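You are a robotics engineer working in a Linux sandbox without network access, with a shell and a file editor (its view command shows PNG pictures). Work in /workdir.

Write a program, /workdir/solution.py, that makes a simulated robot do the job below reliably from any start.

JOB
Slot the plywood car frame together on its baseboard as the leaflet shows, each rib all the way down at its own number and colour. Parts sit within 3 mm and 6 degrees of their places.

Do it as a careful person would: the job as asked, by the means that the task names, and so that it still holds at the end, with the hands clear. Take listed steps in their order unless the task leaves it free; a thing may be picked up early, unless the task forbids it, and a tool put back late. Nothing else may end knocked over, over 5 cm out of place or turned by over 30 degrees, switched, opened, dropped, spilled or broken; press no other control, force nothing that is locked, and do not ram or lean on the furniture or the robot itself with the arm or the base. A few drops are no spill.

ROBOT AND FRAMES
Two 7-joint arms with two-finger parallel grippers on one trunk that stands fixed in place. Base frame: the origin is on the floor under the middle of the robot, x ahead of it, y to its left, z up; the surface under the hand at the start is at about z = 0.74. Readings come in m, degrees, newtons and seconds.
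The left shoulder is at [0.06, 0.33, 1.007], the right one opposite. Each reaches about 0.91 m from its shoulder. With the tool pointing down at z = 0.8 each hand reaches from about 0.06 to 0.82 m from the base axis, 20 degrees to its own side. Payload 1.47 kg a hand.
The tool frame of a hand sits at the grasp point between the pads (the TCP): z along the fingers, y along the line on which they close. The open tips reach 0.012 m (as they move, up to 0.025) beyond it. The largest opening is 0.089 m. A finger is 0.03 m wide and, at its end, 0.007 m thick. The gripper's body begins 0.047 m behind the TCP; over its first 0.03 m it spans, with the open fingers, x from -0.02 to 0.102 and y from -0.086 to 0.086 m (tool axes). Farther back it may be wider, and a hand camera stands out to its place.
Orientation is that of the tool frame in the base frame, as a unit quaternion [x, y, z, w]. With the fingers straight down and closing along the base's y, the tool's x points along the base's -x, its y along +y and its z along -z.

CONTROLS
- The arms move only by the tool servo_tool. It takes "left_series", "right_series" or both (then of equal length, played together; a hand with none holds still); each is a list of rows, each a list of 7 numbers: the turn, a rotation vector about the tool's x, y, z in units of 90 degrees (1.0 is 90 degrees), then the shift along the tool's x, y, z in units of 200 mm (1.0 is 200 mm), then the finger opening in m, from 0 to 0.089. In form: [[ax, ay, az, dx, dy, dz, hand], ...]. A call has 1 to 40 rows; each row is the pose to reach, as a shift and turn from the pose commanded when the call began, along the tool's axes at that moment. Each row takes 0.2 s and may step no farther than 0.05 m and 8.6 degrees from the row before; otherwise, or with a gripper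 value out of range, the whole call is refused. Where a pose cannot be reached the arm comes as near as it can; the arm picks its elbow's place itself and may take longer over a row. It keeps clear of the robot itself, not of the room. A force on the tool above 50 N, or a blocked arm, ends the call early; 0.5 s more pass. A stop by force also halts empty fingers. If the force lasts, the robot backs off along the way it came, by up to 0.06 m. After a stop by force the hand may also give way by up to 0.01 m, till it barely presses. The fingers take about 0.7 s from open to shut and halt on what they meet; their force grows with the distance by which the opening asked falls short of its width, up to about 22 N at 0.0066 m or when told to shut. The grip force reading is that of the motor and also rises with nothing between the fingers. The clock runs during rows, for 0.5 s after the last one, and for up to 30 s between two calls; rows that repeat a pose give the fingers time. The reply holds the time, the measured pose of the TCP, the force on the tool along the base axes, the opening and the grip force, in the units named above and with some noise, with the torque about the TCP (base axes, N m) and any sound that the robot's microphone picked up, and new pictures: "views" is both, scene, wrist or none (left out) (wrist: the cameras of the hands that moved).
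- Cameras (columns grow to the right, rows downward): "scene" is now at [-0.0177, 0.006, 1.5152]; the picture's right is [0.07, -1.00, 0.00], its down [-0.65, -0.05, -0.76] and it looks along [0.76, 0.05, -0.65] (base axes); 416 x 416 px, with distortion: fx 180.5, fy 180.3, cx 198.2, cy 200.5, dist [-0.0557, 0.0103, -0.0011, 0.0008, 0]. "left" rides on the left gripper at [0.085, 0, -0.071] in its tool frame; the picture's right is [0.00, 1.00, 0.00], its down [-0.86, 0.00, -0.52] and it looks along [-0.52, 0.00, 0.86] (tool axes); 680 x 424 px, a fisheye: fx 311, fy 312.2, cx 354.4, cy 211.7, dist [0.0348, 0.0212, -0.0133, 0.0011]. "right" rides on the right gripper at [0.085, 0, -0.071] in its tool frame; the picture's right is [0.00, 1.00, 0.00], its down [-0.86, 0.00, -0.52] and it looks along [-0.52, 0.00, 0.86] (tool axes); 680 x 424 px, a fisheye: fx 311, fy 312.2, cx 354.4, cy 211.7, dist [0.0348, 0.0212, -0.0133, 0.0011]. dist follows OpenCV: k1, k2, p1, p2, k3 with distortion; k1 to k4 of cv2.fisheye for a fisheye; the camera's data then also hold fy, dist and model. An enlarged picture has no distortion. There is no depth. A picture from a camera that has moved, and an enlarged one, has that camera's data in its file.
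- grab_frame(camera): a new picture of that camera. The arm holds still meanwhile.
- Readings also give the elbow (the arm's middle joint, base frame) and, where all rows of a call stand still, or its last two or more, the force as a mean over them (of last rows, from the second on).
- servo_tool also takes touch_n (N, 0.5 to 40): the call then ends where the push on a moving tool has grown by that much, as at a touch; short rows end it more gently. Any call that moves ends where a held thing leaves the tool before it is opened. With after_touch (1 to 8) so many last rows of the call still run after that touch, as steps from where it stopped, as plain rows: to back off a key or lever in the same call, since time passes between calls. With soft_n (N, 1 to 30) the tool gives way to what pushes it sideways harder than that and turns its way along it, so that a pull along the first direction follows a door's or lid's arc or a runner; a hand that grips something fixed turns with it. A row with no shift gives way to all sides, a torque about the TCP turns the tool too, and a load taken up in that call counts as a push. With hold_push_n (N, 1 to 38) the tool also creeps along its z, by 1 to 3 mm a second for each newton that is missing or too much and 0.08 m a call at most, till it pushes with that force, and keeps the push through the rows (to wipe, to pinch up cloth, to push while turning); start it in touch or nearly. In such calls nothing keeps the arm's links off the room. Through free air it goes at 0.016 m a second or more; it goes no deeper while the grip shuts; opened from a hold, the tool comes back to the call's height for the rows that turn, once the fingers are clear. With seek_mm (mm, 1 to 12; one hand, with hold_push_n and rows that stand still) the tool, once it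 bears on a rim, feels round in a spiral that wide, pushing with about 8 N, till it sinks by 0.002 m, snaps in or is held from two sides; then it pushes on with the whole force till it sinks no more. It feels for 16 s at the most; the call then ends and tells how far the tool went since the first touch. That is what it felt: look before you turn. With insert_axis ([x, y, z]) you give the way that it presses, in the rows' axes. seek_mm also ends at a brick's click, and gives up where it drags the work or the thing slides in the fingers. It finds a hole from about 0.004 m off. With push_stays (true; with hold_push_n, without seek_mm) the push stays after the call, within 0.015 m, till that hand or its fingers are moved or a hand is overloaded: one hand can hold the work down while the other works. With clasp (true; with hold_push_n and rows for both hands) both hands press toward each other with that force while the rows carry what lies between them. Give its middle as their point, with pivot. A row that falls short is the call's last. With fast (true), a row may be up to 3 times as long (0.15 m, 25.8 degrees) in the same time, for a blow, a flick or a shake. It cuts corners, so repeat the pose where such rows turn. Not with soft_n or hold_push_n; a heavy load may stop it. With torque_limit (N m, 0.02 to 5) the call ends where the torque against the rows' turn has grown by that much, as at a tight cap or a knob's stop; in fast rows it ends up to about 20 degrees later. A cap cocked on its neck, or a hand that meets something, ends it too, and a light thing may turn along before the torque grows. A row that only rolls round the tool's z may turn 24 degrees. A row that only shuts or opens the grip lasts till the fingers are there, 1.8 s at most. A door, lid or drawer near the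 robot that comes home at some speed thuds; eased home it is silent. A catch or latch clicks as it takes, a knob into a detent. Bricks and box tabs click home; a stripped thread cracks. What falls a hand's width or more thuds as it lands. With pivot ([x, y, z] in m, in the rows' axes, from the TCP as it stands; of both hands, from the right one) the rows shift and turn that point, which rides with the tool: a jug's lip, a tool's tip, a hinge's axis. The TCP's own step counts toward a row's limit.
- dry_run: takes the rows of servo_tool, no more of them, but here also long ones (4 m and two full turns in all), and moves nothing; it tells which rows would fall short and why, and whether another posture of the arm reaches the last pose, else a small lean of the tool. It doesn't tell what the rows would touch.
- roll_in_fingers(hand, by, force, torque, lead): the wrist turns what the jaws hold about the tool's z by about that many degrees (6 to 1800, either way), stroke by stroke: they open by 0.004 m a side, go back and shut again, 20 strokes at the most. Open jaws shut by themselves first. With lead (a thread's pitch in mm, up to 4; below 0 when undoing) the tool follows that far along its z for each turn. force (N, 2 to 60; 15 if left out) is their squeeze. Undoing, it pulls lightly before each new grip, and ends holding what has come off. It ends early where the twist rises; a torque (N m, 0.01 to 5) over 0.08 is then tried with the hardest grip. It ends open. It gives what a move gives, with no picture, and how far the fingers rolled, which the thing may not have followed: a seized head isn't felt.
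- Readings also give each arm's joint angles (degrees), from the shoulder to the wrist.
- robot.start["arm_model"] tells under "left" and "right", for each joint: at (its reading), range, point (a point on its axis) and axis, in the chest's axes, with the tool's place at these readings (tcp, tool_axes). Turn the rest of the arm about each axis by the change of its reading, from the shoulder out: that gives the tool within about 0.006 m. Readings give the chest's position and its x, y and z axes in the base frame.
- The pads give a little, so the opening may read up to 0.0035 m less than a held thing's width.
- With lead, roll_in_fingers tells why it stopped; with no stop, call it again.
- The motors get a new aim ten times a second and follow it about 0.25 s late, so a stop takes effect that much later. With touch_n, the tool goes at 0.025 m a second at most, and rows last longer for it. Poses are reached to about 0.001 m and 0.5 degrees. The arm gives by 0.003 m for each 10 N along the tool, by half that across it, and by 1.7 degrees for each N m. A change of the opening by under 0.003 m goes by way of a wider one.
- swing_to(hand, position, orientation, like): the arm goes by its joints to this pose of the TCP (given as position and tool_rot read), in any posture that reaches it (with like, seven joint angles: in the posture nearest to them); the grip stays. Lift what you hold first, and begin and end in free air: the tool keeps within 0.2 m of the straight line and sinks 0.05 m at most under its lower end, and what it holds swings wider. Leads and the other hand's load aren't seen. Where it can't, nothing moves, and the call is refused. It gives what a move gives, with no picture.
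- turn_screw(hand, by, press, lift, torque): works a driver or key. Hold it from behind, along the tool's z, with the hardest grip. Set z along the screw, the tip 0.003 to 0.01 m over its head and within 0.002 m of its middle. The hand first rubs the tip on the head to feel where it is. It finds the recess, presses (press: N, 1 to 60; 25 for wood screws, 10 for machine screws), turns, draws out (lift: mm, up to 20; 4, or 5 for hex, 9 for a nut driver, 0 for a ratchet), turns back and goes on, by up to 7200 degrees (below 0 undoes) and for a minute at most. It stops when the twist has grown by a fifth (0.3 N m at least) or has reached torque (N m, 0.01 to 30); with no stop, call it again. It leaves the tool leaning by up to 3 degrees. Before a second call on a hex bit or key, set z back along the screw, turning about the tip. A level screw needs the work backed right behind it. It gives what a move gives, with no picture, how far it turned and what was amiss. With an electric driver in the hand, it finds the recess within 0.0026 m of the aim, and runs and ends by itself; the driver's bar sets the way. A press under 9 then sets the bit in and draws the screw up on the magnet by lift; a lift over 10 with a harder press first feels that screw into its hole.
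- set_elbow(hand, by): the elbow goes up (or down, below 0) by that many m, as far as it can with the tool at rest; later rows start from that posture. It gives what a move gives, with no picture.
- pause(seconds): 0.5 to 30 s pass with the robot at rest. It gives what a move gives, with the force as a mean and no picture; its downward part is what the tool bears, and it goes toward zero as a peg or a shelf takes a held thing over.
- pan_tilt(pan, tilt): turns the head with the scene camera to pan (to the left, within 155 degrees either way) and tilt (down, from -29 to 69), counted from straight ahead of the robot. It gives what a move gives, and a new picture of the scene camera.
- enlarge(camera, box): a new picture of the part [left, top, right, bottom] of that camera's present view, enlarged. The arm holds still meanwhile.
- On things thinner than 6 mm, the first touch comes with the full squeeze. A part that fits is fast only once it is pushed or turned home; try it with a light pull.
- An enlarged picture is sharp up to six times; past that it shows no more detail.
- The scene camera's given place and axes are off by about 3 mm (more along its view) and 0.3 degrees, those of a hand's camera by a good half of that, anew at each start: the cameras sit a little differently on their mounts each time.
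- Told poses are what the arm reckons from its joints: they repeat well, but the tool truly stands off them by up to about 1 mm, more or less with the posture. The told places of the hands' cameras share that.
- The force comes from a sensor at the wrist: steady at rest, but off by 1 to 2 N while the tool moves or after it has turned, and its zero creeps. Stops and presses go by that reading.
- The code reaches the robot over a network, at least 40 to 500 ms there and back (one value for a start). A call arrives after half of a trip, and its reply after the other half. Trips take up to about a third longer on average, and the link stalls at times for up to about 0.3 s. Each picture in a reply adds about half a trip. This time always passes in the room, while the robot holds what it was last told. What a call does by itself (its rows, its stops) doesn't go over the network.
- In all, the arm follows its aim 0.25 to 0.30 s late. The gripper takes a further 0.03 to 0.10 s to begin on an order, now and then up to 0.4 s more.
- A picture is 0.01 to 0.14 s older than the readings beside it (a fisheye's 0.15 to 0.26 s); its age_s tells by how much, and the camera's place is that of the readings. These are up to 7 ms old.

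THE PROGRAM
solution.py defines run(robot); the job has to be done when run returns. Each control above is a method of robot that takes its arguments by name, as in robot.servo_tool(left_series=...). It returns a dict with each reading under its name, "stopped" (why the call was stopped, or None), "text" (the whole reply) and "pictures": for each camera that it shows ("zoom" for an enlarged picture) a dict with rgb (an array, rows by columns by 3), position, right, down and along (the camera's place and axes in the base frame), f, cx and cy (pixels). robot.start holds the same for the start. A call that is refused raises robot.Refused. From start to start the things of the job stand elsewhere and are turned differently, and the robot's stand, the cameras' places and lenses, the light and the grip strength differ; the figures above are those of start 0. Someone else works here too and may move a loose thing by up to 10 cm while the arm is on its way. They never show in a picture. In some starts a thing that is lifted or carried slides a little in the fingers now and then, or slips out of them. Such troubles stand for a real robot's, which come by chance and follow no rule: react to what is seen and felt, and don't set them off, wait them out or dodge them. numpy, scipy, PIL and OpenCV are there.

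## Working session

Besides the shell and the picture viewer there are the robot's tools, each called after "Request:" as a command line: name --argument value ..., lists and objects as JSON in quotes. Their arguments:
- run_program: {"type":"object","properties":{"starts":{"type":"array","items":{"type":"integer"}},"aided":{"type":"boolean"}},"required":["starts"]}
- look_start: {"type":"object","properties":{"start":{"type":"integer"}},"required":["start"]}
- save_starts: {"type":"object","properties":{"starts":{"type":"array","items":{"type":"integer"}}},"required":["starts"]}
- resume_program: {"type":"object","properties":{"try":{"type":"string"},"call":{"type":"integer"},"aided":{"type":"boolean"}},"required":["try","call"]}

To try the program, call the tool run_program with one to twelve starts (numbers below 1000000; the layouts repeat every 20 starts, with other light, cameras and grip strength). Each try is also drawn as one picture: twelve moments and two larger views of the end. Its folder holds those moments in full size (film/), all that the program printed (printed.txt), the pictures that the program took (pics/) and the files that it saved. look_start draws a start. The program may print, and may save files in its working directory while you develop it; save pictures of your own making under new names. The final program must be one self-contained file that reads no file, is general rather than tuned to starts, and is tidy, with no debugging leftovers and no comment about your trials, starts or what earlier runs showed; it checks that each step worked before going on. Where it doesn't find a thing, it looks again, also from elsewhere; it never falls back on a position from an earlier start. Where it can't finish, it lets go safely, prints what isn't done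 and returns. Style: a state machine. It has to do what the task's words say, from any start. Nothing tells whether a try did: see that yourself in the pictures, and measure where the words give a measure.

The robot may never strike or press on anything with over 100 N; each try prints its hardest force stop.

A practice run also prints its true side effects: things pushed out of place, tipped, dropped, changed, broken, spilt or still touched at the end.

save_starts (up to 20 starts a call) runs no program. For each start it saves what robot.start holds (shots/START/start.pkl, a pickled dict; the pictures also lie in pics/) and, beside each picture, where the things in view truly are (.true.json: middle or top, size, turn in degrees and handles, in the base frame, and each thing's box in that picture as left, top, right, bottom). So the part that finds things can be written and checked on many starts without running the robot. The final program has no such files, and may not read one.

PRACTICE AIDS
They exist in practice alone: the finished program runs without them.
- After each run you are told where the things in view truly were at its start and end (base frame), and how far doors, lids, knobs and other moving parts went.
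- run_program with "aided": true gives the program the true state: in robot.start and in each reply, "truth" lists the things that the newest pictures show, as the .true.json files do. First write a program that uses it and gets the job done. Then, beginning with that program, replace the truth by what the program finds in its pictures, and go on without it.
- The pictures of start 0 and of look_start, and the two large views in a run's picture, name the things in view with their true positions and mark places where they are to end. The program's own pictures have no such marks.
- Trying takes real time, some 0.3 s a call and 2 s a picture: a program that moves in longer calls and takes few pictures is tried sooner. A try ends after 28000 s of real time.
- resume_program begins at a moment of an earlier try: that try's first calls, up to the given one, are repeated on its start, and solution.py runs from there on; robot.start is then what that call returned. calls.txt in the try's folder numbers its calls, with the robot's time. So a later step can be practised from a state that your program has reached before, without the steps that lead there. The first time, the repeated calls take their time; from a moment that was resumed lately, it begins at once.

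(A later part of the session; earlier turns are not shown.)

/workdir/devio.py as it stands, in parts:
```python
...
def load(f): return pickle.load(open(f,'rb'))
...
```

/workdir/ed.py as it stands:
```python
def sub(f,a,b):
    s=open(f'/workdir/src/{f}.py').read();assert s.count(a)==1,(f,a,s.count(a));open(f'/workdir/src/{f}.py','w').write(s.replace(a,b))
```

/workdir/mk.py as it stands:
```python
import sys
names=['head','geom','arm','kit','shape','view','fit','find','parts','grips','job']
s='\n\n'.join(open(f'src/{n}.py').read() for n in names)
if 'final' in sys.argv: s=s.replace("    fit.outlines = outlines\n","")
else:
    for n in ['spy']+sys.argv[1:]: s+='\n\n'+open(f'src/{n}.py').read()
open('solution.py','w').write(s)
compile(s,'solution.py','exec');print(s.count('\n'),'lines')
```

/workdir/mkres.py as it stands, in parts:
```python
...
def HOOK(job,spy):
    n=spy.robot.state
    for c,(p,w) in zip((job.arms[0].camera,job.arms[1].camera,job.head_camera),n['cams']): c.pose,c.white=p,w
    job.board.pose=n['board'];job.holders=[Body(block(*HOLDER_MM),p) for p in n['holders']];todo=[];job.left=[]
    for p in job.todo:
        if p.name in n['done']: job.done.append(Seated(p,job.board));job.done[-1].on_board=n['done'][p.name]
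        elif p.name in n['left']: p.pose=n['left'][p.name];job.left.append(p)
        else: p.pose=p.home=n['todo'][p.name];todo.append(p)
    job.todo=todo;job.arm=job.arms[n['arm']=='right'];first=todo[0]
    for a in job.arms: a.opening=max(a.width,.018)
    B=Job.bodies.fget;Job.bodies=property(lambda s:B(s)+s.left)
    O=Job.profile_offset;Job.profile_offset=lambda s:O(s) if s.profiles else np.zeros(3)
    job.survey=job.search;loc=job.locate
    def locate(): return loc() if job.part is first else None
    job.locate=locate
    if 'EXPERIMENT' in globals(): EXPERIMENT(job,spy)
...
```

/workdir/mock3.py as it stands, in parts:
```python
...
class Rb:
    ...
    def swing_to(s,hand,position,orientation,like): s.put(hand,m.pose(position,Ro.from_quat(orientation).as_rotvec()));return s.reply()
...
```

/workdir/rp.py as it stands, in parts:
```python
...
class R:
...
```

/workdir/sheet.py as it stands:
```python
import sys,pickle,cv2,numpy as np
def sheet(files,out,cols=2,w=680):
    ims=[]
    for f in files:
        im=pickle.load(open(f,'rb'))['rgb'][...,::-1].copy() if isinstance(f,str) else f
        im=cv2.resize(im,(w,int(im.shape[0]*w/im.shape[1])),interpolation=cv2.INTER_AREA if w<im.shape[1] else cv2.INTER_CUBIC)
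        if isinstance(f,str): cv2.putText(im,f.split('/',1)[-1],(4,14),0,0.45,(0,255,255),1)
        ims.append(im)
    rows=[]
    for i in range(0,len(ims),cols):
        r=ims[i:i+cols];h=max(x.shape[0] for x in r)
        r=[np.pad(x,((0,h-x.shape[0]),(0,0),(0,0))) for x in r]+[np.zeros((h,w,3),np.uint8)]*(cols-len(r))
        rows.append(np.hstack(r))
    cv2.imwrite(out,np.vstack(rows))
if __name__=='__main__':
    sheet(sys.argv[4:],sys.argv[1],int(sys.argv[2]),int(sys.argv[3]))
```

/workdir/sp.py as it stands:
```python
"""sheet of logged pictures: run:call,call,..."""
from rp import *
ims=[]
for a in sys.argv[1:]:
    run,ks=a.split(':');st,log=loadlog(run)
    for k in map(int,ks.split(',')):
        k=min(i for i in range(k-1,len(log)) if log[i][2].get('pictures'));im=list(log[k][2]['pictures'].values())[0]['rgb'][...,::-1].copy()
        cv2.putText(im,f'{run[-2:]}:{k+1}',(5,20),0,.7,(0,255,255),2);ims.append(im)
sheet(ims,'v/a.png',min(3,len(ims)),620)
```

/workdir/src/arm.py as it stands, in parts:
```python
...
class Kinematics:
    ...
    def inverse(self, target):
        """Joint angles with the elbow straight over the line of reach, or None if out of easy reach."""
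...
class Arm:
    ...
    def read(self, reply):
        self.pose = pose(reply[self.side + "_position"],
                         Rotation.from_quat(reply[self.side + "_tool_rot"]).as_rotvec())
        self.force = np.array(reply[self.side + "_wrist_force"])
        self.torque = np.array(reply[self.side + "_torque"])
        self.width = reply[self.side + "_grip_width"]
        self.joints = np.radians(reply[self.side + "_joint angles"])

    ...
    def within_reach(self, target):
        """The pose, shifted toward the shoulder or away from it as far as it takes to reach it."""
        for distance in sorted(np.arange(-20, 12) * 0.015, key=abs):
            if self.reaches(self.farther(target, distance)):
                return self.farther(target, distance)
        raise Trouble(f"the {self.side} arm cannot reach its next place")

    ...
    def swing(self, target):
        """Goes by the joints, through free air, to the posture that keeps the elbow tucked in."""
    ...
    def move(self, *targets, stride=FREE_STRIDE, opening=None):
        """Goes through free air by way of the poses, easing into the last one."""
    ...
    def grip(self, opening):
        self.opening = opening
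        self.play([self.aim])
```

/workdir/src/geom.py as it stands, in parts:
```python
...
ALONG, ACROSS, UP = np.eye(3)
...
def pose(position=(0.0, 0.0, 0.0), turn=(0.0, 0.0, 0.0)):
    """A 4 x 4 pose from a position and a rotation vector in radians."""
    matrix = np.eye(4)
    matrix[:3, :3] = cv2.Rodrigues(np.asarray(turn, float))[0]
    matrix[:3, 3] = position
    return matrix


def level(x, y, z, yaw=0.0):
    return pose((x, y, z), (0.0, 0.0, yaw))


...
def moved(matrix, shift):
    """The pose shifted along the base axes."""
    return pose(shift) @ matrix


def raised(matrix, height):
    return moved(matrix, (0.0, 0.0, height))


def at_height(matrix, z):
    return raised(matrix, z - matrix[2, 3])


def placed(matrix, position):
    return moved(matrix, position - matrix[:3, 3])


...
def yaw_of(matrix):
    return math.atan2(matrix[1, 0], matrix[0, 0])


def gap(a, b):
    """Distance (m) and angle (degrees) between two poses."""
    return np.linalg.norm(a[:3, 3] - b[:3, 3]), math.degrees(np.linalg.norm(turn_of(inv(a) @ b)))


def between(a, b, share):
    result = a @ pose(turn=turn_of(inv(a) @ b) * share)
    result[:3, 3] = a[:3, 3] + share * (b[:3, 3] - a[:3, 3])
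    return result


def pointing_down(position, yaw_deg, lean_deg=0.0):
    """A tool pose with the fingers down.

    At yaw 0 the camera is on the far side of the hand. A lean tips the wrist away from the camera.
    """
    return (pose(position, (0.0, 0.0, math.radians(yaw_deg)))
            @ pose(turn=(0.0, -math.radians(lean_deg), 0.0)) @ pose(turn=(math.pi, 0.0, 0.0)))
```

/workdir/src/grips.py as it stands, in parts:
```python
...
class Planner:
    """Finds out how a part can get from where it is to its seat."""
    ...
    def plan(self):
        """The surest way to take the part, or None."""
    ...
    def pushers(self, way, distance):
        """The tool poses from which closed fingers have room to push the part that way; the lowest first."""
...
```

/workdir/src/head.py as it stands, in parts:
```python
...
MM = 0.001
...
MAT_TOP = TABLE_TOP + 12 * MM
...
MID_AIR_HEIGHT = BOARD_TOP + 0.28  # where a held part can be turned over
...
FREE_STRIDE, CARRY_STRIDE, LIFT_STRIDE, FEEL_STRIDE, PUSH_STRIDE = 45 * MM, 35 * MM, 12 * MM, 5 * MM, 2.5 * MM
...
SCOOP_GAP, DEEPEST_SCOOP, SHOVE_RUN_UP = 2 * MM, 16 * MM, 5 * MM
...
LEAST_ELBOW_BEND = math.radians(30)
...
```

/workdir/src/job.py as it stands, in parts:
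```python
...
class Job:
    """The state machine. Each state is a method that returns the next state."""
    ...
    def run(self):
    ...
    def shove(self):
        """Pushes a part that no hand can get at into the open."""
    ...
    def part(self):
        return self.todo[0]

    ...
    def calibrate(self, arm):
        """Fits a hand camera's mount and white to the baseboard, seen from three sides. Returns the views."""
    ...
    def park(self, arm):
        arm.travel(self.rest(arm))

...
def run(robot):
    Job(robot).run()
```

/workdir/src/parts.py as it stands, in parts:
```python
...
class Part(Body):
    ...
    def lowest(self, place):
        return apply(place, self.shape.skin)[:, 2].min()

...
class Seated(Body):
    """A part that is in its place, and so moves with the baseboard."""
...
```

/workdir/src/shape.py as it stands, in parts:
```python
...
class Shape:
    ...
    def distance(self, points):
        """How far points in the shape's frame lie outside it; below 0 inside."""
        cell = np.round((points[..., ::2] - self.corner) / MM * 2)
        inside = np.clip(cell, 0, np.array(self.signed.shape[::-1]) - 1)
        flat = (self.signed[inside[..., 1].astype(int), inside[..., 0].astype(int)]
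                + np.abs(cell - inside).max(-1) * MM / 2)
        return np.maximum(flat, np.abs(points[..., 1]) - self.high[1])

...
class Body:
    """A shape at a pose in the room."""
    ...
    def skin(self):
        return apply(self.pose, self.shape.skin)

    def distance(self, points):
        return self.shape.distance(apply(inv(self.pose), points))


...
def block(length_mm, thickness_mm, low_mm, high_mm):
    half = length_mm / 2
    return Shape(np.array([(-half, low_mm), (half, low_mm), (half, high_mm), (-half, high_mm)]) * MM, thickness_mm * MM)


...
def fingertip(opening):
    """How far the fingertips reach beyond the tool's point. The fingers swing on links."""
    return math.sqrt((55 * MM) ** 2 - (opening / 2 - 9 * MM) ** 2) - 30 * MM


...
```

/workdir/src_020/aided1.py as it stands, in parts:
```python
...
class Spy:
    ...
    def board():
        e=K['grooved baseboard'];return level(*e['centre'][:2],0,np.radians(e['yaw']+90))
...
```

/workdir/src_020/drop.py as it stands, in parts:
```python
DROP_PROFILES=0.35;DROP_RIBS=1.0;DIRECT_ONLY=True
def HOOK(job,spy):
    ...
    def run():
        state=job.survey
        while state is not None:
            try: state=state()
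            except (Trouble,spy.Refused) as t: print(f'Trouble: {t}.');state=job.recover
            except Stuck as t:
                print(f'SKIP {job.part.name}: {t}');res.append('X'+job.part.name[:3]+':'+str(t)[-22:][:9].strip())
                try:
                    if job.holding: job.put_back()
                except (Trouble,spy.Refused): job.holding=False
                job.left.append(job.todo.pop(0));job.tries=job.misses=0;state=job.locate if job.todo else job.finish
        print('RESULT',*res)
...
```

View /workdir/v/a.png

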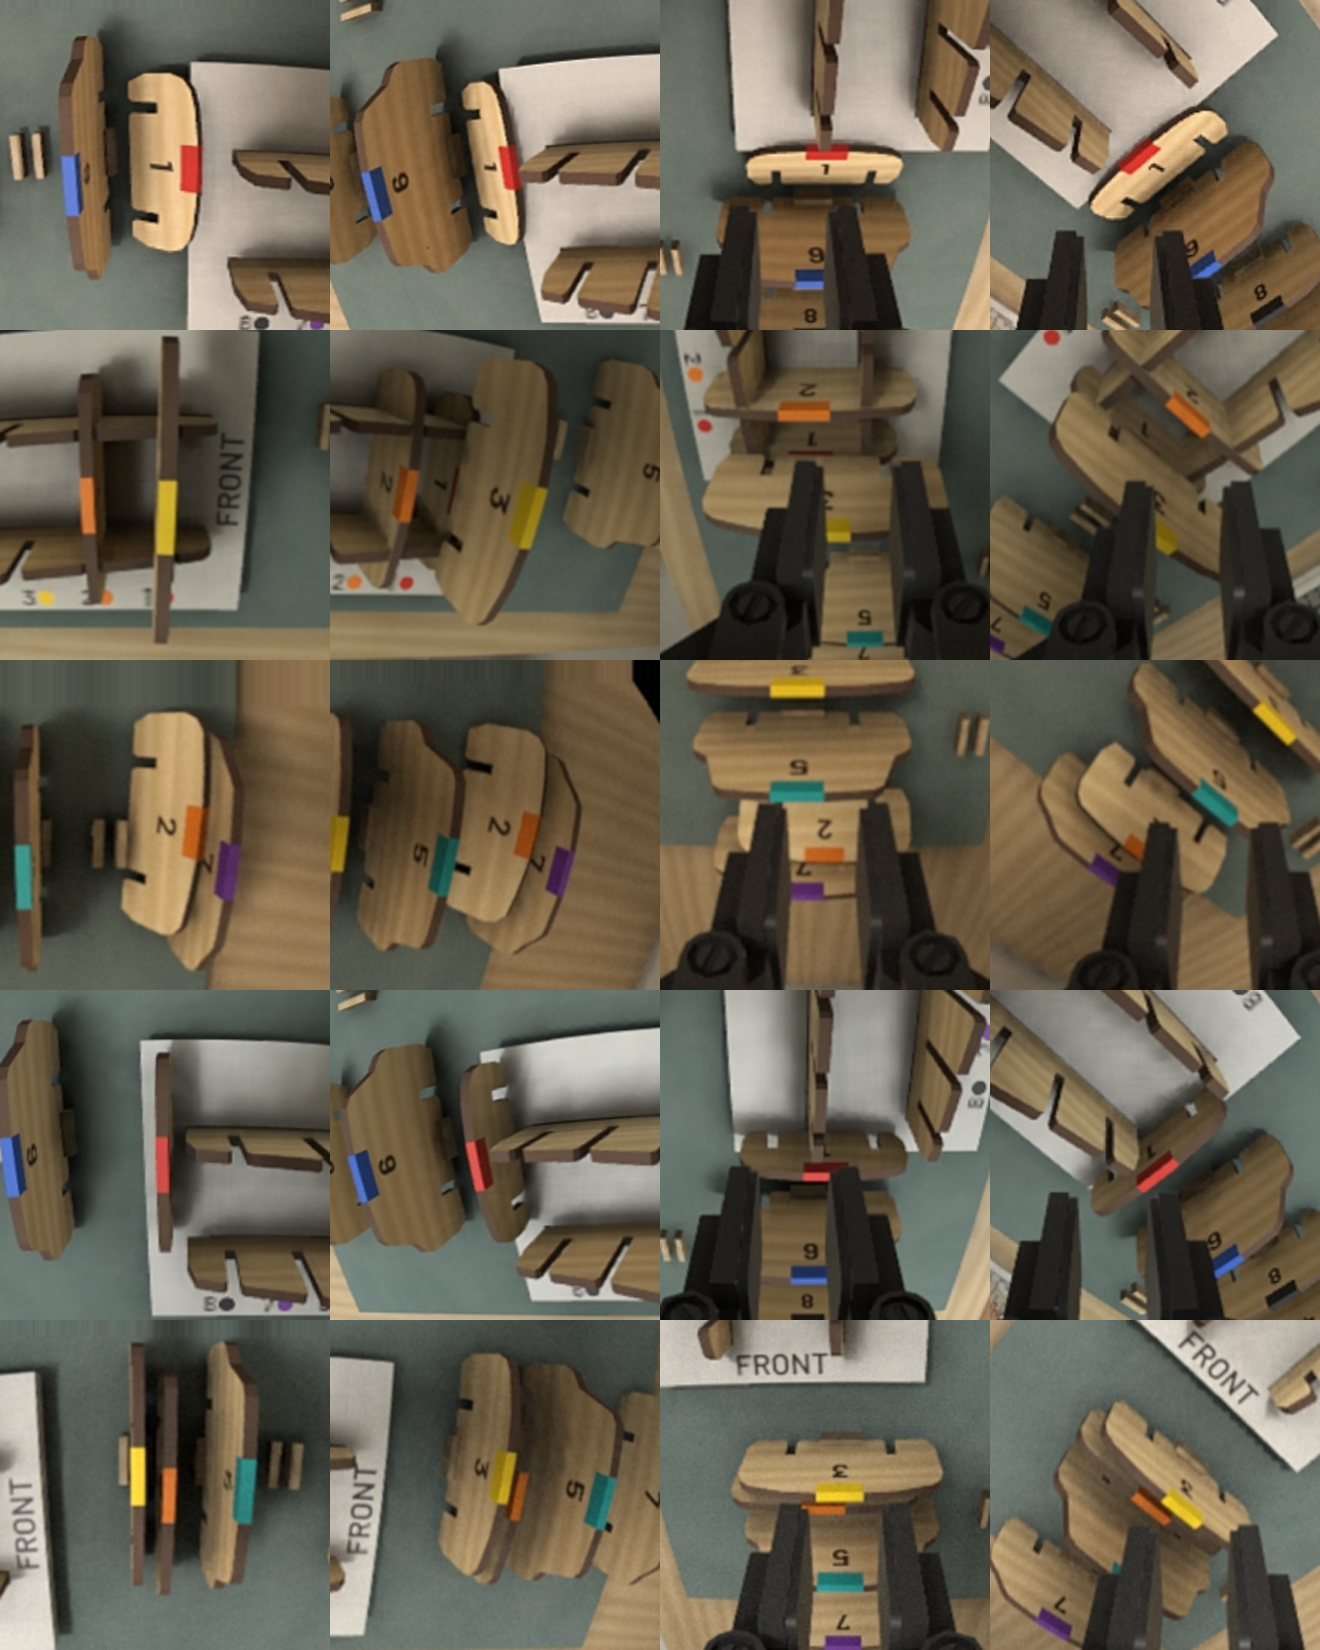

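```bash
cd /workdir && cat rp.py t28.py | cut -c1-260; ls runs/023_start1/pics | head -30; sed -n 150,158p runs/023_start1/calls.txt
```

```text
import pickle,numpy as np,importlib.util,os,sys,cv2,copy
from sheet import sheet
sp=importlib.util.spec_from_file_location('s','/workdir/solution.py');m=importlib.util.module_from_spec(sp);sp.loader.exec_module(m)
np.set_printoptions(precision=2,suppress=True,linewidth=200)
class End(BaseException):pass
def loadlog(run):
    import gzip,glob
    st,log=pickle.load(gzip.open(f'/workdir/runs/{run}/log.pkl.gz','rb'))
    fs=sorted((f for f in glob.glob(f'/workdir/runs/{run}/pics/*.png')),key=lambda f:int(os.path.basename(f).split('_')[0]))
    for n,p in st['pictures'].items(): p['rgb']=cv2.imread(f'/workdir/runs/{run}/pics/000_{n}.png')[...,::-1].copy()
    fs=[f for f in fs if '/000_' not in f]
    for _,_,r in log:
        for n,p in r.get('pictures',{}).items():
            f=fs.pop(0);assert f.endswith(n+'.png'),(f,n);p['rgb']=cv2.imread(f)[...,::-1].copy()
    return st,log
class R:
    replay=1
    class Refused(Exception):pass
    def __init__(s,run,upto): s.start,s.log=loadlog(run);s.k=0;s.upto=upto
    def __getattr__(s,n):
        def call(**kw):
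            if s.k>=min(s.upto,len(s.log)): raise End
            if s.log[s.k][0]!=n: print('DIVERGED',s.k+1,n,s.log[s.k][0]);raise End
            s.k+=1;r=dict(s.log[s.k-1][2]);r['pictures']={k:dict(v) for k,v in r.get('pictures',{}).items()};return r
        return call
def replay(run,upto=10**6,show=True):
    J=[];m.HOOK=lambda j,s:J.append(j);os.chdir('/tmp');m.__dict__.pop('print',None)
    try: m.run(R(run,upto))
    except End: pass
    os.chdir('/workdir')
    if show: print(open('/tmp/dev.txt').read())
    return J[0]
def view_at(log,k,job):
    """View of call number k (1-based) with the hands where they were."""
    last=[r for _,_,r in log[:k] if 'left_position' in r][-1]
    for a in job.arms: a.read(last)
    (n,p),=log[k-1][2]['pictures'].items()
    cam=copy.copy(job.head_camera) if n in('zoom','scene') else job.arms[n=='right'].camera
    return m.View(p,cam,job.arms[0].bodies()+job.arms[1].bodies() if n in('zoom','scene') else job.arms[n=='right'].hand()+job.arms[n!='right'].bodies())
def draw(view,outlines=None,s=2,crop=False):
    im=cv2.resize(view.data['rgb'][...,::-1],None,fx=s,fy=s,interpolation=cv2.INTER_CUBIC);P=[]
    for o in m.fit.outlines if outlines is None else outlines:
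        if o.view is not view: continue
        px=o.linearise()[0];e,sc,_=o.misfit();P.append(px)
        for q,ee,w,k in zip(px,e,o.weight,sc):
            c=(0,0,255) if w==0 else (0,255,0) if abs(ee)<max(.9,k*.0005) else (255,0,255)
            cv2.circle(im,(int(round((q[0]+.5)*s*16-8)),int(round((q[1]+.5)*s*16-8))),18,c,-1,cv2.LINE_AA,4)
    if crop and P:
        P=np.vstack(P)*s;c=(P.min(0)+P.max(0))/2;h=max(100,np.ptp(P,axis=0).max()/2+30)
        im=cv2.getRectSubPix(im,(int(2*h),int(2*h)),tuple(map(float,c)))
    return im
def pics(run): 
    return [(k+1,list(r['pictures'])[0]) for k,(n,_,r) in enumerate(loadlog(run)[1]) if r.get('pictures')]
def true_pose(job,log,k,name):
    for _,_,r in log[:k][::-1]:
        c=[e for e in r.get('truth',[]) if e['name'].startswith(name)]
        if c: return [m.level(*e['centre'][:2],e['foot_top_z'][0],np.radians(e['yaw'])) for e in c]
if __name__=='__main__': replay(sys.argv[1],int(sys.argv[2]) if len(sys.argv)>2 else 10**6)
from ds import *
import time
S={}
for k in (0,1): S.update(pickle.load(open(f'/workdir/scenes{k}.pkl','rb')))
def scene(run,s,cache={}):
    if run not in cache: cache[run]=pickle.load(open(f'/workdir/shots/{int(run[9:])%20}/start.pkl','rb'))
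    r=R.__new__(R);r.start=cache[run];j=m.Job(r);P={p.name:p for p in j.todo};j.board.pose=s['board'];j.todo=[]
    for n,q in s['todo']: P[n].pose=q;j.todo.append(P[n])
    for n,q in s['done']: j.done.append(m.Seated(P[n],j.board));j.done[-1].on_board=q
    j.holders=[m.Body(m.block(*m.HOLDER_MM),p) for p in s['holders']];return j
def desc(j,pl):
    if pl is None: return 'NONE'
    g=pl.grip;T=pl.place@g.entry
    s=f"{pl.arm.side[0]} w{g.width*1e3:.0f} d{g.depth*1e3:.0f} sc{m.gap(g.tool,g.entry)[1]:.0f} at{np.round(g.tool[[0,2],3]*1e3).astype(int).tolist()} z{np.round(T[:3,2],1).tolist()}"
    if pl.relay: r=pl.relay;s+=f" RELAY {np.degrees(np.arccos(g.tool[:3,2]@(r.turn@r.grip.tool)[:3,2])):.0f}"
    return s
if __name__=='__main__':
  for k,((run,i),s) in enumerate(S.items()):
    if k%2!=int(sys.argv[1]): continue
    j=scene(run,s);t=time.time();pl=m.Planner(j).plan()
    if pl is None or pl.relay or s['tilt']>10 or pl.grip.entry is not pl.grip.tool: print(run[9:],j.part.name[:3],'t',s['tilt'],desc(j,pl),'%.0fs'%(time.time()-t),flush=True)
    if pl is None:
        t=time.time();sh=m.Planner(j).shove()
        print(run[9:],'   shove',sh and (sh[0].side,np.round((sh[1][:3,3]-m.apply(j.part.pose,j.part.shape.middle))*1e3),np.round((sh[2]-sh[1])[:3,3]*1e3),np.round(np.degrees(m.yaw_of(sh[1])))),'%.0fs'%(time.time()-t))
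184_left.json
184_left.png
187_left.json
187_left.png
192_left.json
192_left.png
195_left.json
195_left.png
208_left.json
208_left.png
211_left.json
211_left.png
215_left.json
215_left.png
218_left.json
218_left.png
150 233.1 s pause
151 234.1 s servo_tool
152 235.3 s servo_tool
153 236.9 s servo_tool
154 238.0 s pause
155 238.2 s grab_frame
156 239.9 s servo_tool
157 241.0 s pause
158 241.1 s grab_frame
```

```bash
cd /workdir && python - <<'E'
s=open('rp.py').read()
s=s.replace("""    for n,p in st['pictures'].items(): p['rgb']=cv2.imread(f'/workdir/runs/{run}/pics/000_{n}.png')[...,::-1].copy()""","""    for n,p in st['pictures'].items(): im=cv2.imread(f'/workdir/runs/{run}/pics/000_{n}.png');p['rgb']=np.full((416,416,3),128,np.uint8) if im is None else im[...,::-1].copy()""")
open('rp.py','w').write(s)
E
cat > nt.py <<'E'
"""scene from a run's notes: job_at(run, index or call)"""
from rp import *
import gzip
def notes(run): return pickle.load(gzip.open(f'/workdir/runs/{run}/notes.pkl.gz'))
def job_at(run,call,cache={}):
    s=[n for n in notes(run) if n['n']<=call][-1];k=int(run.split('start')[1])%20
    if k not in cache: cache[k]=pickle.load(open(f'/workdir/shots/{k}/start.pkl','rb'))
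    r=R.__new__(R);r.start=cache[k];j=m.Job(r);P={p.name:p for p in j.todo};j.board.pose=s['board'];j.todo=[]
    for n,q in s['todo'].items(): P[n].pose=q;j.todo.append(P[n])
    for n,q in s['done'].items(): j.done.append(m.Seated(P[n],j.board));j.done[-1].on_board=q
    j.holders=[m.Body(m.block(*m.HOLDER_MM),p) for p in s['holders']];return j
def desc(j,pl):
    if pl is None: return 'NONE'
    g=pl.grip;T=pl.place@g.entry
    s=f"{pl.arm.side[0]} w{g.width*1e3:.0f} d{g.depth*1e3:.0f} sc{m.gap(g.tool,g.entry)[1]:.0f} at{np.round(g.tool[[0,2],3]*1e3).astype(int).tolist()} z{np.round(T[:3,2],1).tolist()}"
    if pl.relay: r=pl.relay;s+=f" RELAY {np.degrees(np.arccos(g.tool[:3,2]@(r.turn@r.grip.tool)[:3,2])):.0f}"
    return s
def shove_debug(j):
    import math;MM=.001;P=m.Planner(j);part=j.part
    for q in range(4):
        way=m.level(0,0,0,m.yaw_of(part.pose)+q*math.pi/2)[:3,0]
        pen=[round(1e3*min(min(o.distance(b.skin).min(),b.distance(o.skin).min()) for o in P.obstacles),1) for b in (m.Body(part.shape,m.raised(m.moved(part.pose,way*d*MM),2*MM)) for d in range(0,71,10))]
        print('  ',way,np.array(pen),[sum(1 for _ in P.pushers(way,d)) for d in (.03,.06)])
E
python sp.py 023_start1:3,6,13,23,26,33 && python -c "
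from nt import *
j=job_at('023_start1',34);print(j.part.pose*[1,1,1,1e3]);shove_debug(j)"
```

```text
[[   1.     -0.      0.    484.99]
 [   0.      0.39   -0.92  389.32]
 [   0.      0.92    0.39  754.63]
 [   0.      0.      0.   1000.  ]]
   [1. 0. 0.] [-0.3 -0.3 -0.3 -0.3 -0.3 -0.3 -0.3  1. ] [0, 0]
   [-0.  1.  0.] [-0.3 -4.6 -2.1 -2.4 -2.4 -4.6 -4.5 -2.5] [0, 0]
   [-1. -0.  0.] [-0.3 -0.3 -0.3 -0.3 -0.3 -0.3  0.5  0.8] [0, 0]
   [ 0. -1.  0.] [ -0.3  -2.9  -4.6  -7.6 -10.1 -10.1 -10.1 -10.1] [0, 0][ WARN:0@0.343] global loadsave.cpp:275 findDecoder imread_('/workdir/runs/023_start1/pics/000_scene.png'): can't open/read file: check file path/integrity
[ WARN:0@0.344] global loadsave.cpp:275 findDecoder imread_('/workdir/runs/023_start1/pics/000_right.png'): can't open/read file: check file path/integrity
[ WARN:0@0.344] global loadsave.cpp:275 findDecoder imread_('/workdir/runs/023_start1/pics/000_left.png'): can't open/read file: check file path/integrity
```

View /workdir/v/a.png

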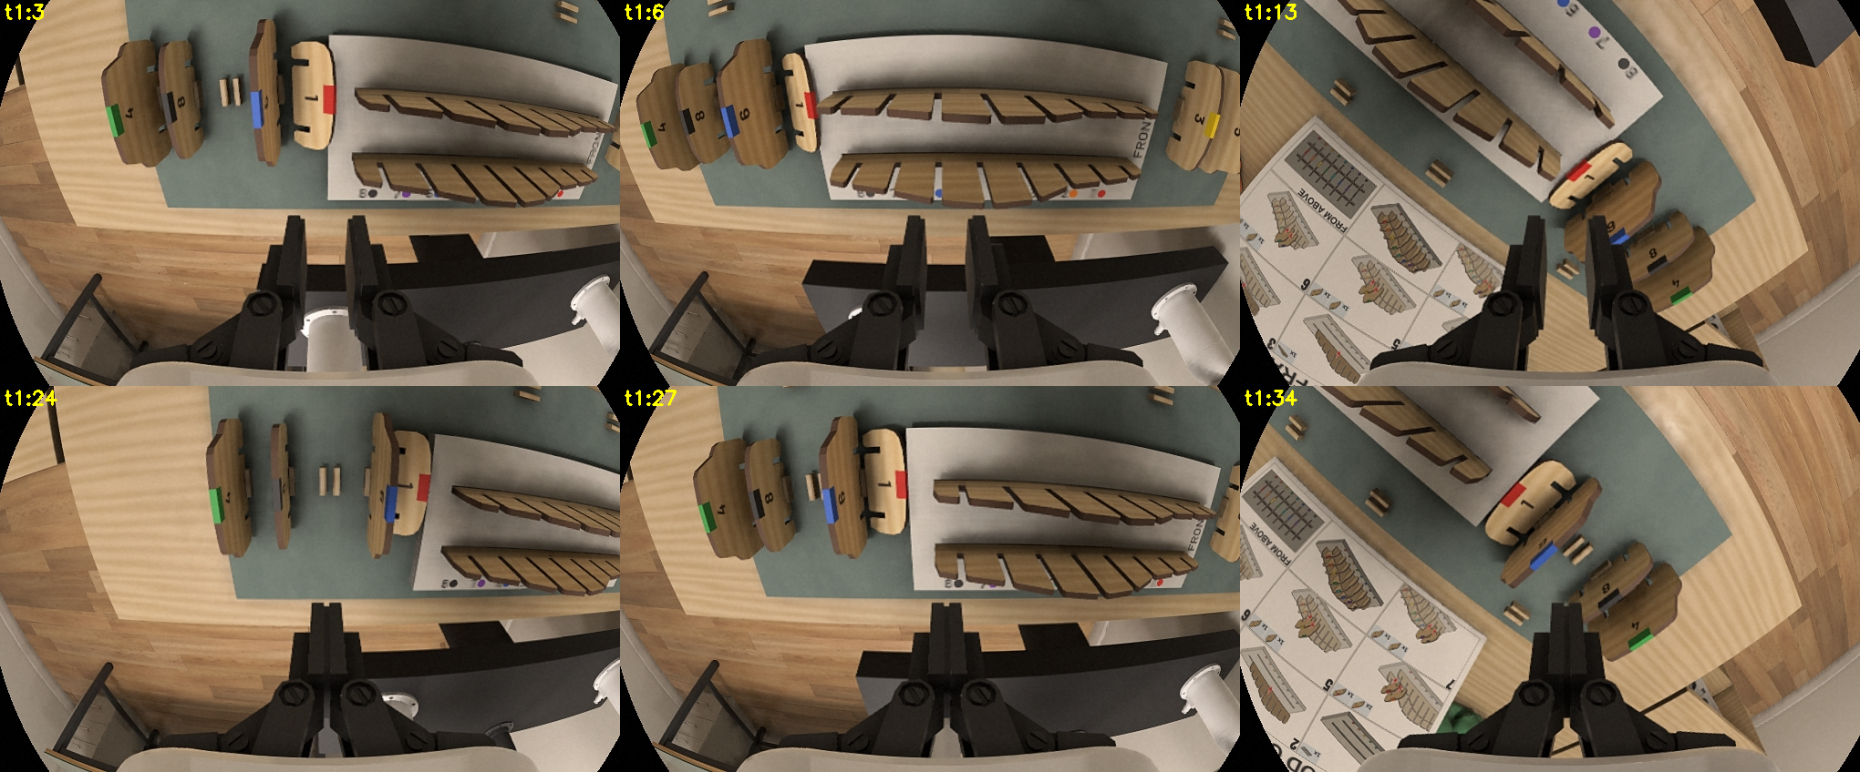

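```bash
cd /workdir && cp -r src src_023 && cat src/geom.py | sed -n 1,84p && python - <<'E'
from ed import sub
sub('head','LEAST_ELBOW_BEND = math.radians(30)\n','ELBOW_BENDS = np.radians([30, 150])\nELBOW_ROOM = 0.51  # to either side of the baseboard\'s middle\n')
sub('arm','''        self.tool[:3, :3] = Rotation.from_matrix((np.array(model["tool_axes"]) @ axes).T).as_matrix()
''','''        self.tool[:3, :3] = Rotation.from_matrix((np.array(model["tool_axes"]) @ axes).T).as_matrix()
        self.middle = 0.0  # of the room for the elbow
''')
sub('arm','''                inside = np.all((joints > self.limits[:, 0] + 0.1) & (joints < self.limits[:, 1] - 0.1))
                return joints if inside and joints[3] > LEAST_ELBOW_BEND else None
''','''                inside = np.all((joints > self.limits[:, 0]) & (joints < self.limits[:, 1]))
                return joints if inside and abs(points[3, 1] - self.middle) < ELBOW_ROOM else None
''')
sub('arm','''        self.limits = np.radians(model["range"])
''','''        self.limits = np.radians(model["range"]) + (0.1, -0.1)
        self.limits[3] = ELBOW_BENDS
''')
sub('arm','''    def swing(self, target):
        """Goes by the joints, through free air, to the posture that keeps the elbow tucked in."""
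        target = self.within_reach(target)
        joints = self.kinematics.inverse(target)
        reply = self.robot.swing_to(
            hand=self.side, position=target[:3, 3].tolist(), like=np.degrees(joints).tolist(),
            orientation=Rotation.from_matrix(target[:3, :3]).as_quat().tolist())
        self.read(reply)
''','''    def swing(self, target, splits=2):
        """Goes by the joints, through free air, to the posture that keeps the elbow tucked in; by halves if need be."""
        target = self.within_reach(target)
        joints = self.kinematics.inverse(target)
        try:
            reply = self.robot.swing_to(
                hand=self.side, position=target[:3, 3].tolist(), like=np.degrees(joints).tolist(),
                orientation=Rotation.from_matrix(target[:3, :3]).as_quat().tolist())
        except self.robot.Refused:
            if not splits:
                raise
            for stop in (between(self.aim, target, 0.5), target):
                self.swing(stop, splits - 1)
            return
        self.read(reply)
''')
sub('job','''        for arm in self.arms:
            self.park(arm)
        views = []
        for arm in self.arms:
            views += self.calibrate(arm)''','''        for arm in self.arms:
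            arm.kinematics.middle = self.board.pose[1, 3]
            self.park(arm)
        views = []
        for arm in self.arms:
            views += self.calibrate(arm)''')
sub('job','''            arm.move(up, arm.within_reach(placed(up, self.mid_air)), stride=CARRY_STRIDE)
            arm.swing(placed(target, self.mid_air))
''','''            arm.move(up, arm.within_reach(at_height(up, MID_AIR_HEIGHT)), stride=CARRY_STRIDE)
            for tool in (up, target):
                arm.swing(placed(tool, self.mid_air))
''')
sub('grips','''        for tip, side, yaw in product(max(part.lowest(part.pose), MAT_TOP) + np.arange(1, 45, 3.6) * MM,
                                      sorted(np.arange(-24, 25, 2) * MM, key=abs), (90, -90, 0, 180)):
            ahead = skin[(np.abs(skin[:, 1] - side) < (12 if yaw % 180 else 4) * MM) & (skin[:, 2] > tip + 3 * MM), 0]
            if len(ahead) > 8:
                start = frame @ pointing_down((ahead.min() - 15 * MM - SHOVE_RUN_UP, side, tip + fingertip(0.0)), yaw)
''','''        tips = max(part.lowest(part.pose), MAT_TOP) + np.arange(1, 45, 3.6) * MM
        for tip, lean, side, yaw in product(tips, np.radians([0, 30]), sorted(np.arange(-24, 25, 2) * MM, key=abs),
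                                            (90, -90, 0, 180)):
            along, across = np.array((7, 15) if yaw % 180 else (15, 7)) * MM  # half the fingertips' size
            ahead = skin[(np.abs(skin[:, 1] - side) < across - 3 * MM) & (skin[:, 2] > tip + 3 * MM), 0]
            if len(ahead) > 8:
                start = (frame @ pose((ahead.min() - along - SHOVE_RUN_UP, side, tip + along * math.sin(lean)),
                                      -lean * ACROSS) @ pointing_down(UP * fingertip(0.0), yaw))
''')
E
sed -i 's/^    for a in job.arms: a.opening=max(a.width,.018)/    for a in job.arms: a.opening=max(a.width,.018);a.kinematics.middle=job.board.pose[1,3]/' src/res.py mkres.py; grep -c "kinematics.middle" src/res.py mkres.py
sed -i 's/    j.holders=\[m.Body(m.block(\*m.HOLDER_MM),p) for p in s\[.holders.\]\];return j/    for a in j.arms: a.kinematics.middle=j.board.pose[1,3]\n&/' nt.py t28.py
python mk.py && python -c "
from nt import *
import time
j=job_at('023_start1',34);t=time.time();shove_debug(j);sh=m.Planner(j).shove();print(sh and (sh[0].side,sh[1]*[1,1,1,1e3],sh[2][:3,3]),time.time()-t)
j=job_at('024_start2',13);print(desc(j,m.Planner(j).plan()))
j=job_at('024_start2',72);print(desc(j,m.Planner(j).plan()))"
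```

```text
# ---------------------------------------------------------------- poses

ALONG, ACROSS, UP = np.eye(3)


def unit(vectors):
    return vectors / np.maximum(np.linalg.norm(vectors, axis=-1, keepdims=True), 1e-12)


def pose(position=(0.0, 0.0, 0.0), turn=(0.0, 0.0, 0.0)):
    """A 4 x 4 pose from a position and a rotation vector in radians."""
    matrix = np.eye(4)
    matrix[:3, :3] = cv2.Rodrigues(np.asarray(turn, float))[0]
    matrix[:3, 3] = position
    return matrix


def level(x, y, z, yaw=0.0):
    return pose((x, y, z), (0.0, 0.0, yaw))


HALF_TURN = level(0.0, 0.0, 0.0, math.pi)


def inv(matrix):
    result = np.eye(4)
    result[:3, :3] = matrix[:3, :3].T
    result[:3, 3] = -matrix[:3, :3].T @ matrix[:3, 3]
    return result


def apply(matrix, points):
    return np.asarray(points, float) @ matrix[:3, :3].T + matrix[:3, 3]


def moved(matrix, shift):
    """The pose shifted along the base axes."""
    return pose(shift) @ matrix


def raised(matrix, height):
    return moved(matrix, (0.0, 0.0, height))


def at_height(matrix, z):
    return raised(matrix, z - matrix[2, 3])


def placed(matrix, position):
    return moved(matrix, position - matrix[:3, 3])


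def backed_off(tool, distance):
    """The tool pose, drawn back as steeply as it can be without moving across its pads."""
    closing = tool[:3, 1]
    return moved(tool, distance * unit(UP - closing * closing[2] - 0.02 * tool[:3, 2]))


def turn_of(matrix):
    return Rotation.from_matrix(matrix[:3, :3]).as_rotvec()


def yaw_of(matrix):
    return math.atan2(matrix[1, 0], matrix[0, 0])


def gap(a, b):
    """Distance (m) and angle (degrees) between two poses."""
    return np.linalg.norm(a[:3, 3] - b[:3, 3]), math.degrees(np.linalg.norm(turn_of(inv(a) @ b)))


def between(a, b, share):
    result = a @ pose(turn=turn_of(inv(a) @ b) * share)
    result[:3, 3] = a[:3, 3] + share * (b[:3, 3] - a[:3, 3])
    return result


def pointing_down(position, yaw_deg, lean_deg=0.0):
    """A tool pose with the fingers down.

    At yaw 0 the camera is on the far side of the hand. A lean tips the wrist away from the camera.
    """
    return (pose(position, (0.0, 0.0, math.radians(yaw_deg)))
            @ pose(turn=(0.0, -math.radians(lean_deg), 0.0)) @ pose(turn=(math.pi, 0.0, 0.0)))
src/res.py:1
mkres.py:1
1856 lines
   [1. 0. 0.] [-0.3 -0.3 -0.3 -0.3 -0.3 -0.3 -0.3  1. ] [34, 0]
   [-0.  1.  0.] [-0.3 -4.6 -2.1 -2.4 -2.4 -4.6 -4.5 -2.5] [0, 0]
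   [-1. -0.  0.] [-0.3 -0.3 -0.3 -0.3 -0.3 -0.3  0.5  0.8] [0, 0]
   [ 0. -1.  0.] [ -0.3  -2.9  -4.6  -7.6 -10.1 -10.1 -10.1 -10.1] [0, 0]
None 14.595938920974731
r w6 d8 sc40 at[-74, 64] z[0.5, 0.3, -0.8] RELAY 55
r w6 d10 sc40 at[-58, 73] z[0.6, 0.6, -0.6] RELAY 50
```

```bash
cd /workdir && cut -c1-200 mock1.py | head -40; sed -i 's/DIRECT_ONLY=True/DIRECT_ONLY=False/' src/drop.py; sed -i 's/job.tries=job.misses=0;state/job.tries=job.misses=0;job.failed=[];state/' src/drop.py
```

```text
import pickle,numpy as np,importlib.util,os,sys,json,glob
from scipy.spatial.transform import Rotation as Ro
os.chdir('/tmp')
sp=importlib.util.spec_from_file_location('s','/workdir/solution.py');m=importlib.util.module_from_spec(sp);sp.loader.exec_module(m)
class R:
    replay=1
    class Refused(Exception):pass
    def __init__(s,st):
        s.start=st;s.r=dict(st);s.k={h:m.Kinematics(st,h) for h in('left','right')};s.t=0;s.n=0
        s.p={h:m.pose(st[h+'_position'],Ro.from_quat(st[h+'_tool_rot']).as_rotvec()) for h in s.k}
    def put(s,h,p,check=True):
        s.p[h]=p;s.r[h+'_position']=p[:3,3];s.r[h+'_tool_rot']=Ro.from_matrix(p[:3,:3]).as_quat()
        b=m.LEAST_ELBOW_BEND;m.LEAST_ELBOW_BEND=.3;q=s.k[h].inverse(p);m.LEAST_ELBOW_BEND=b
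        if q is None: print('   far',h,p[:3,3].round(3),s.n)
        else: s.r[h+'_joint angles']=np.degrees(q)
        d=np.linalg.norm((s.p['left']-s.p['right'])[:2,3])
        if d<.19: print('   close',round(d,3),s.n)
    def reply(s,stop=None): s.n+=1;s.r.update(stopped=stop,text='',clock=s.t);return dict(s.r,pictures={})
    def swing_to(s,hand,position,orientation,like): s.t+=3.5;s.put(hand,m.pose(position,Ro.from_quat(orientation).as_rotvec()));return s.reply()
    def servo_tool(s,**kw):
        for h in s.k:
            rows=kw.get(h+'_series')
            if rows is None: continue
            assert 1<=len(rows)<=40;p0=last=s.p[h]
            for k,r in enumerate(rows):
                p=p0@m.pose(np.array(r[3:6])*.2,np.array(r[:3])*np.pi/2);d,a=m.gap(p,last);assert d<=.05 and a<=8.6,(d,a);last=p;s.t+=.2
                if k%3==0 or k==len(rows)-1: s.put(h,p)
            s.r[h+'_grip_width']=max(.006,rows[-1][6])
        s.t+=.5;return s.reply()
    def pause(s,seconds): s.t+=seconds;return s.reply()
    def grab_frame(s,camera): s.n+=1;return dict(pictures={camera:dict(s.start['pictures'][camera])},text='')
    def enlarge(s,camera,box): s.n+=1;assert min(box)>=0 and max(box)<=416;return dict(pictures={'zoom':dict(s.start['pictures']['scene'])},text='')
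for n in map(int,sys.argv[1:]):
    st=pickle.load(open(f'/workdir/shots/{n}/start.pkl','rb'))
    c=[e for f in glob.glob(f'/workdir/shots/{n}/pics/*true.json') for e in json.load(open(f))['things'] if e['name']=='blue taped rib'][0]['centre'];bx,by=c[0]-.035,c[1]-.245
    Y=dict(zip(('first','second')+m.COLOURS,(.19,-.19,.29,-.335,-.245,.38,-.29,.245,-.38,.335)))
    def find(b,*a):
        n=getattr(b,'name','board').split()[0]
        b.pose=m.level(bx,by,.772) if n=='board' else m.level(bx+.153,by+Y[n],.752,-np.pi/2) if n in('first','second') else m.level(bx+.035,by+Y[n],.752);return True
    m.find=find;m.guesses=lambda b,*a:(find(b),[b.pose])[1];m.wrong_colour=lambda*a:False;m.standing_poses=lambda*a:None;m.settle=lambda*a,**k:1;m.fit=lambda*a:[1]
```

```bash
cd /workdir && sed -i 's/b=m.LEAST_ELBOW_BEND;m.LEAST_ELBOW_BEND=.3;q=s.k\[h\].inverse(p);m.LEAST_ELBOW_BEND=b/m.ELBOW_ROOM=9;s.k[h].limits[3]=.3,3;q=s.k[h].inverse(p);m.ELBOW_ROOM=.51/' mock1.py && (python mock1.py 0 1 2 3 4 5 8 > /tmp/m1 2>&1 & python mock1.py 6 9 10 11 12 13 14 > /tmp/m2 2>&1; wait; cat /tmp/m1 /tmp/m2 | cut -c1-200 | head -60)
```

```text
The frame is complete.
[['purple', 'r', 'z=[0.5', '-0.0', '-0.9]']]
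0 0.6 0.105 t 347 calls 299
The frame is complete.
[['first', 'l', 'z=[0.0', '-0.3', '-1.0]'], ['purple', 'r', 'z=[0.2', '-0.0', '-1.0]']]
1 0.45 0.155 t 346 calls 299
The frame is complete.
[]
2 0.55 0.155 t 347 calls 299
The frame is complete.
[['first', 'l', 'z=[0.0', '-0.1', '-1.0]'], ['locate>grasp', 'second', 'z=[0.0', '0.5', '-0.9]'], ['red', 'l', 'z=[-0.3', '-0.0', '-1.0]']]
3 0.55 0.005 t 345 calls 299
   far right [ 0.632 -0.291  0.919] 247
The frame is complete.
[['second', 'r', 'z=[0.0', '0.6', '-0.8]'], ['red', 'l', 'z=[0.3', '-0.0', '-1.0]'], ['yellow', 'r', 'z=[0.2', '-0.0', '-1.0]'], ['teal', 'r', 'z=[0.4', '-0.0', '-0.9]'], ['purple', 'r', 'z=[0.7', '0.
4 0.6 0.155 t 347 calls 299
The frame is complete.
[['first', 'l', 'z=[0.0', '-0.1', '-1.0]'], ['second', 'r', 'z=[-0.0', '0.3', '-0.9]'], ['red', 'l', 'z=[0.2', '-0.0', '-1.0]'], ['teal', 'r', 'z=[0.1', '0.0', '-1.0]'], ['purple', 'r', 'z=[0.3', '-0.
5 0.6 0.055 t 346 calls 299
The frame is complete.
[]
8 0.45 0.055 t 346 calls 299
The frame is complete.
[['second', 'r', 'z=[0.0', '0.1', '-1.0]']]
6 0.55 0.005 t 345 calls 299
The frame is complete.
[]
9 0.5 0.055 t 346 calls 299
The frame is complete.
[['first', 'l', 'z=[-0.0', '-0.2', '-1.0]'], ['second', 'r', 'z=[0.0', '0.6', '-0.8]'], ['red', 'l', 'z=[0.2', '-0.0', '-1.0]']]
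10 0.55 -0.045 t 346 calls 299
The frame is complete.
[['first', 'l', 'z=[0.0', '-0.1', '-1.0]'], ['second', 'r', 'z=[0.0', '0.1', '-1.0]']]
11 0.55 0.005 t 345 calls 299
The frame is complete.
[['second', 'r', 'z=[0.0', '0.3', '-1.0]'], ['red', 'l', 'z=[0.2', '-0.0', '-1.0]'], ['purple', 'r', 'z=[0.2', '-0.0', '-1.0]']]
12 0.6 0.005 t 345 calls 299
The frame is complete.
[['teal', 'r', 'z=[0.3', '-0.0', '-1.0]'], ['purple', 'r', 'z=[0.6', '-0.0', '-0.8]']]
13 0.55 0.155 t 347 calls 299
The frame is complete.
[['second', 'r', 'z=[0.0', '0.3', '-1.0]'], ['purple', 'r', 'z=[0.2', '-0.0', '-1.0]']]
14 0.55 0.055 t 346 calls 299
```

```bash
cd /workdir && python mk.py drop
```

```text
1893 lines
```

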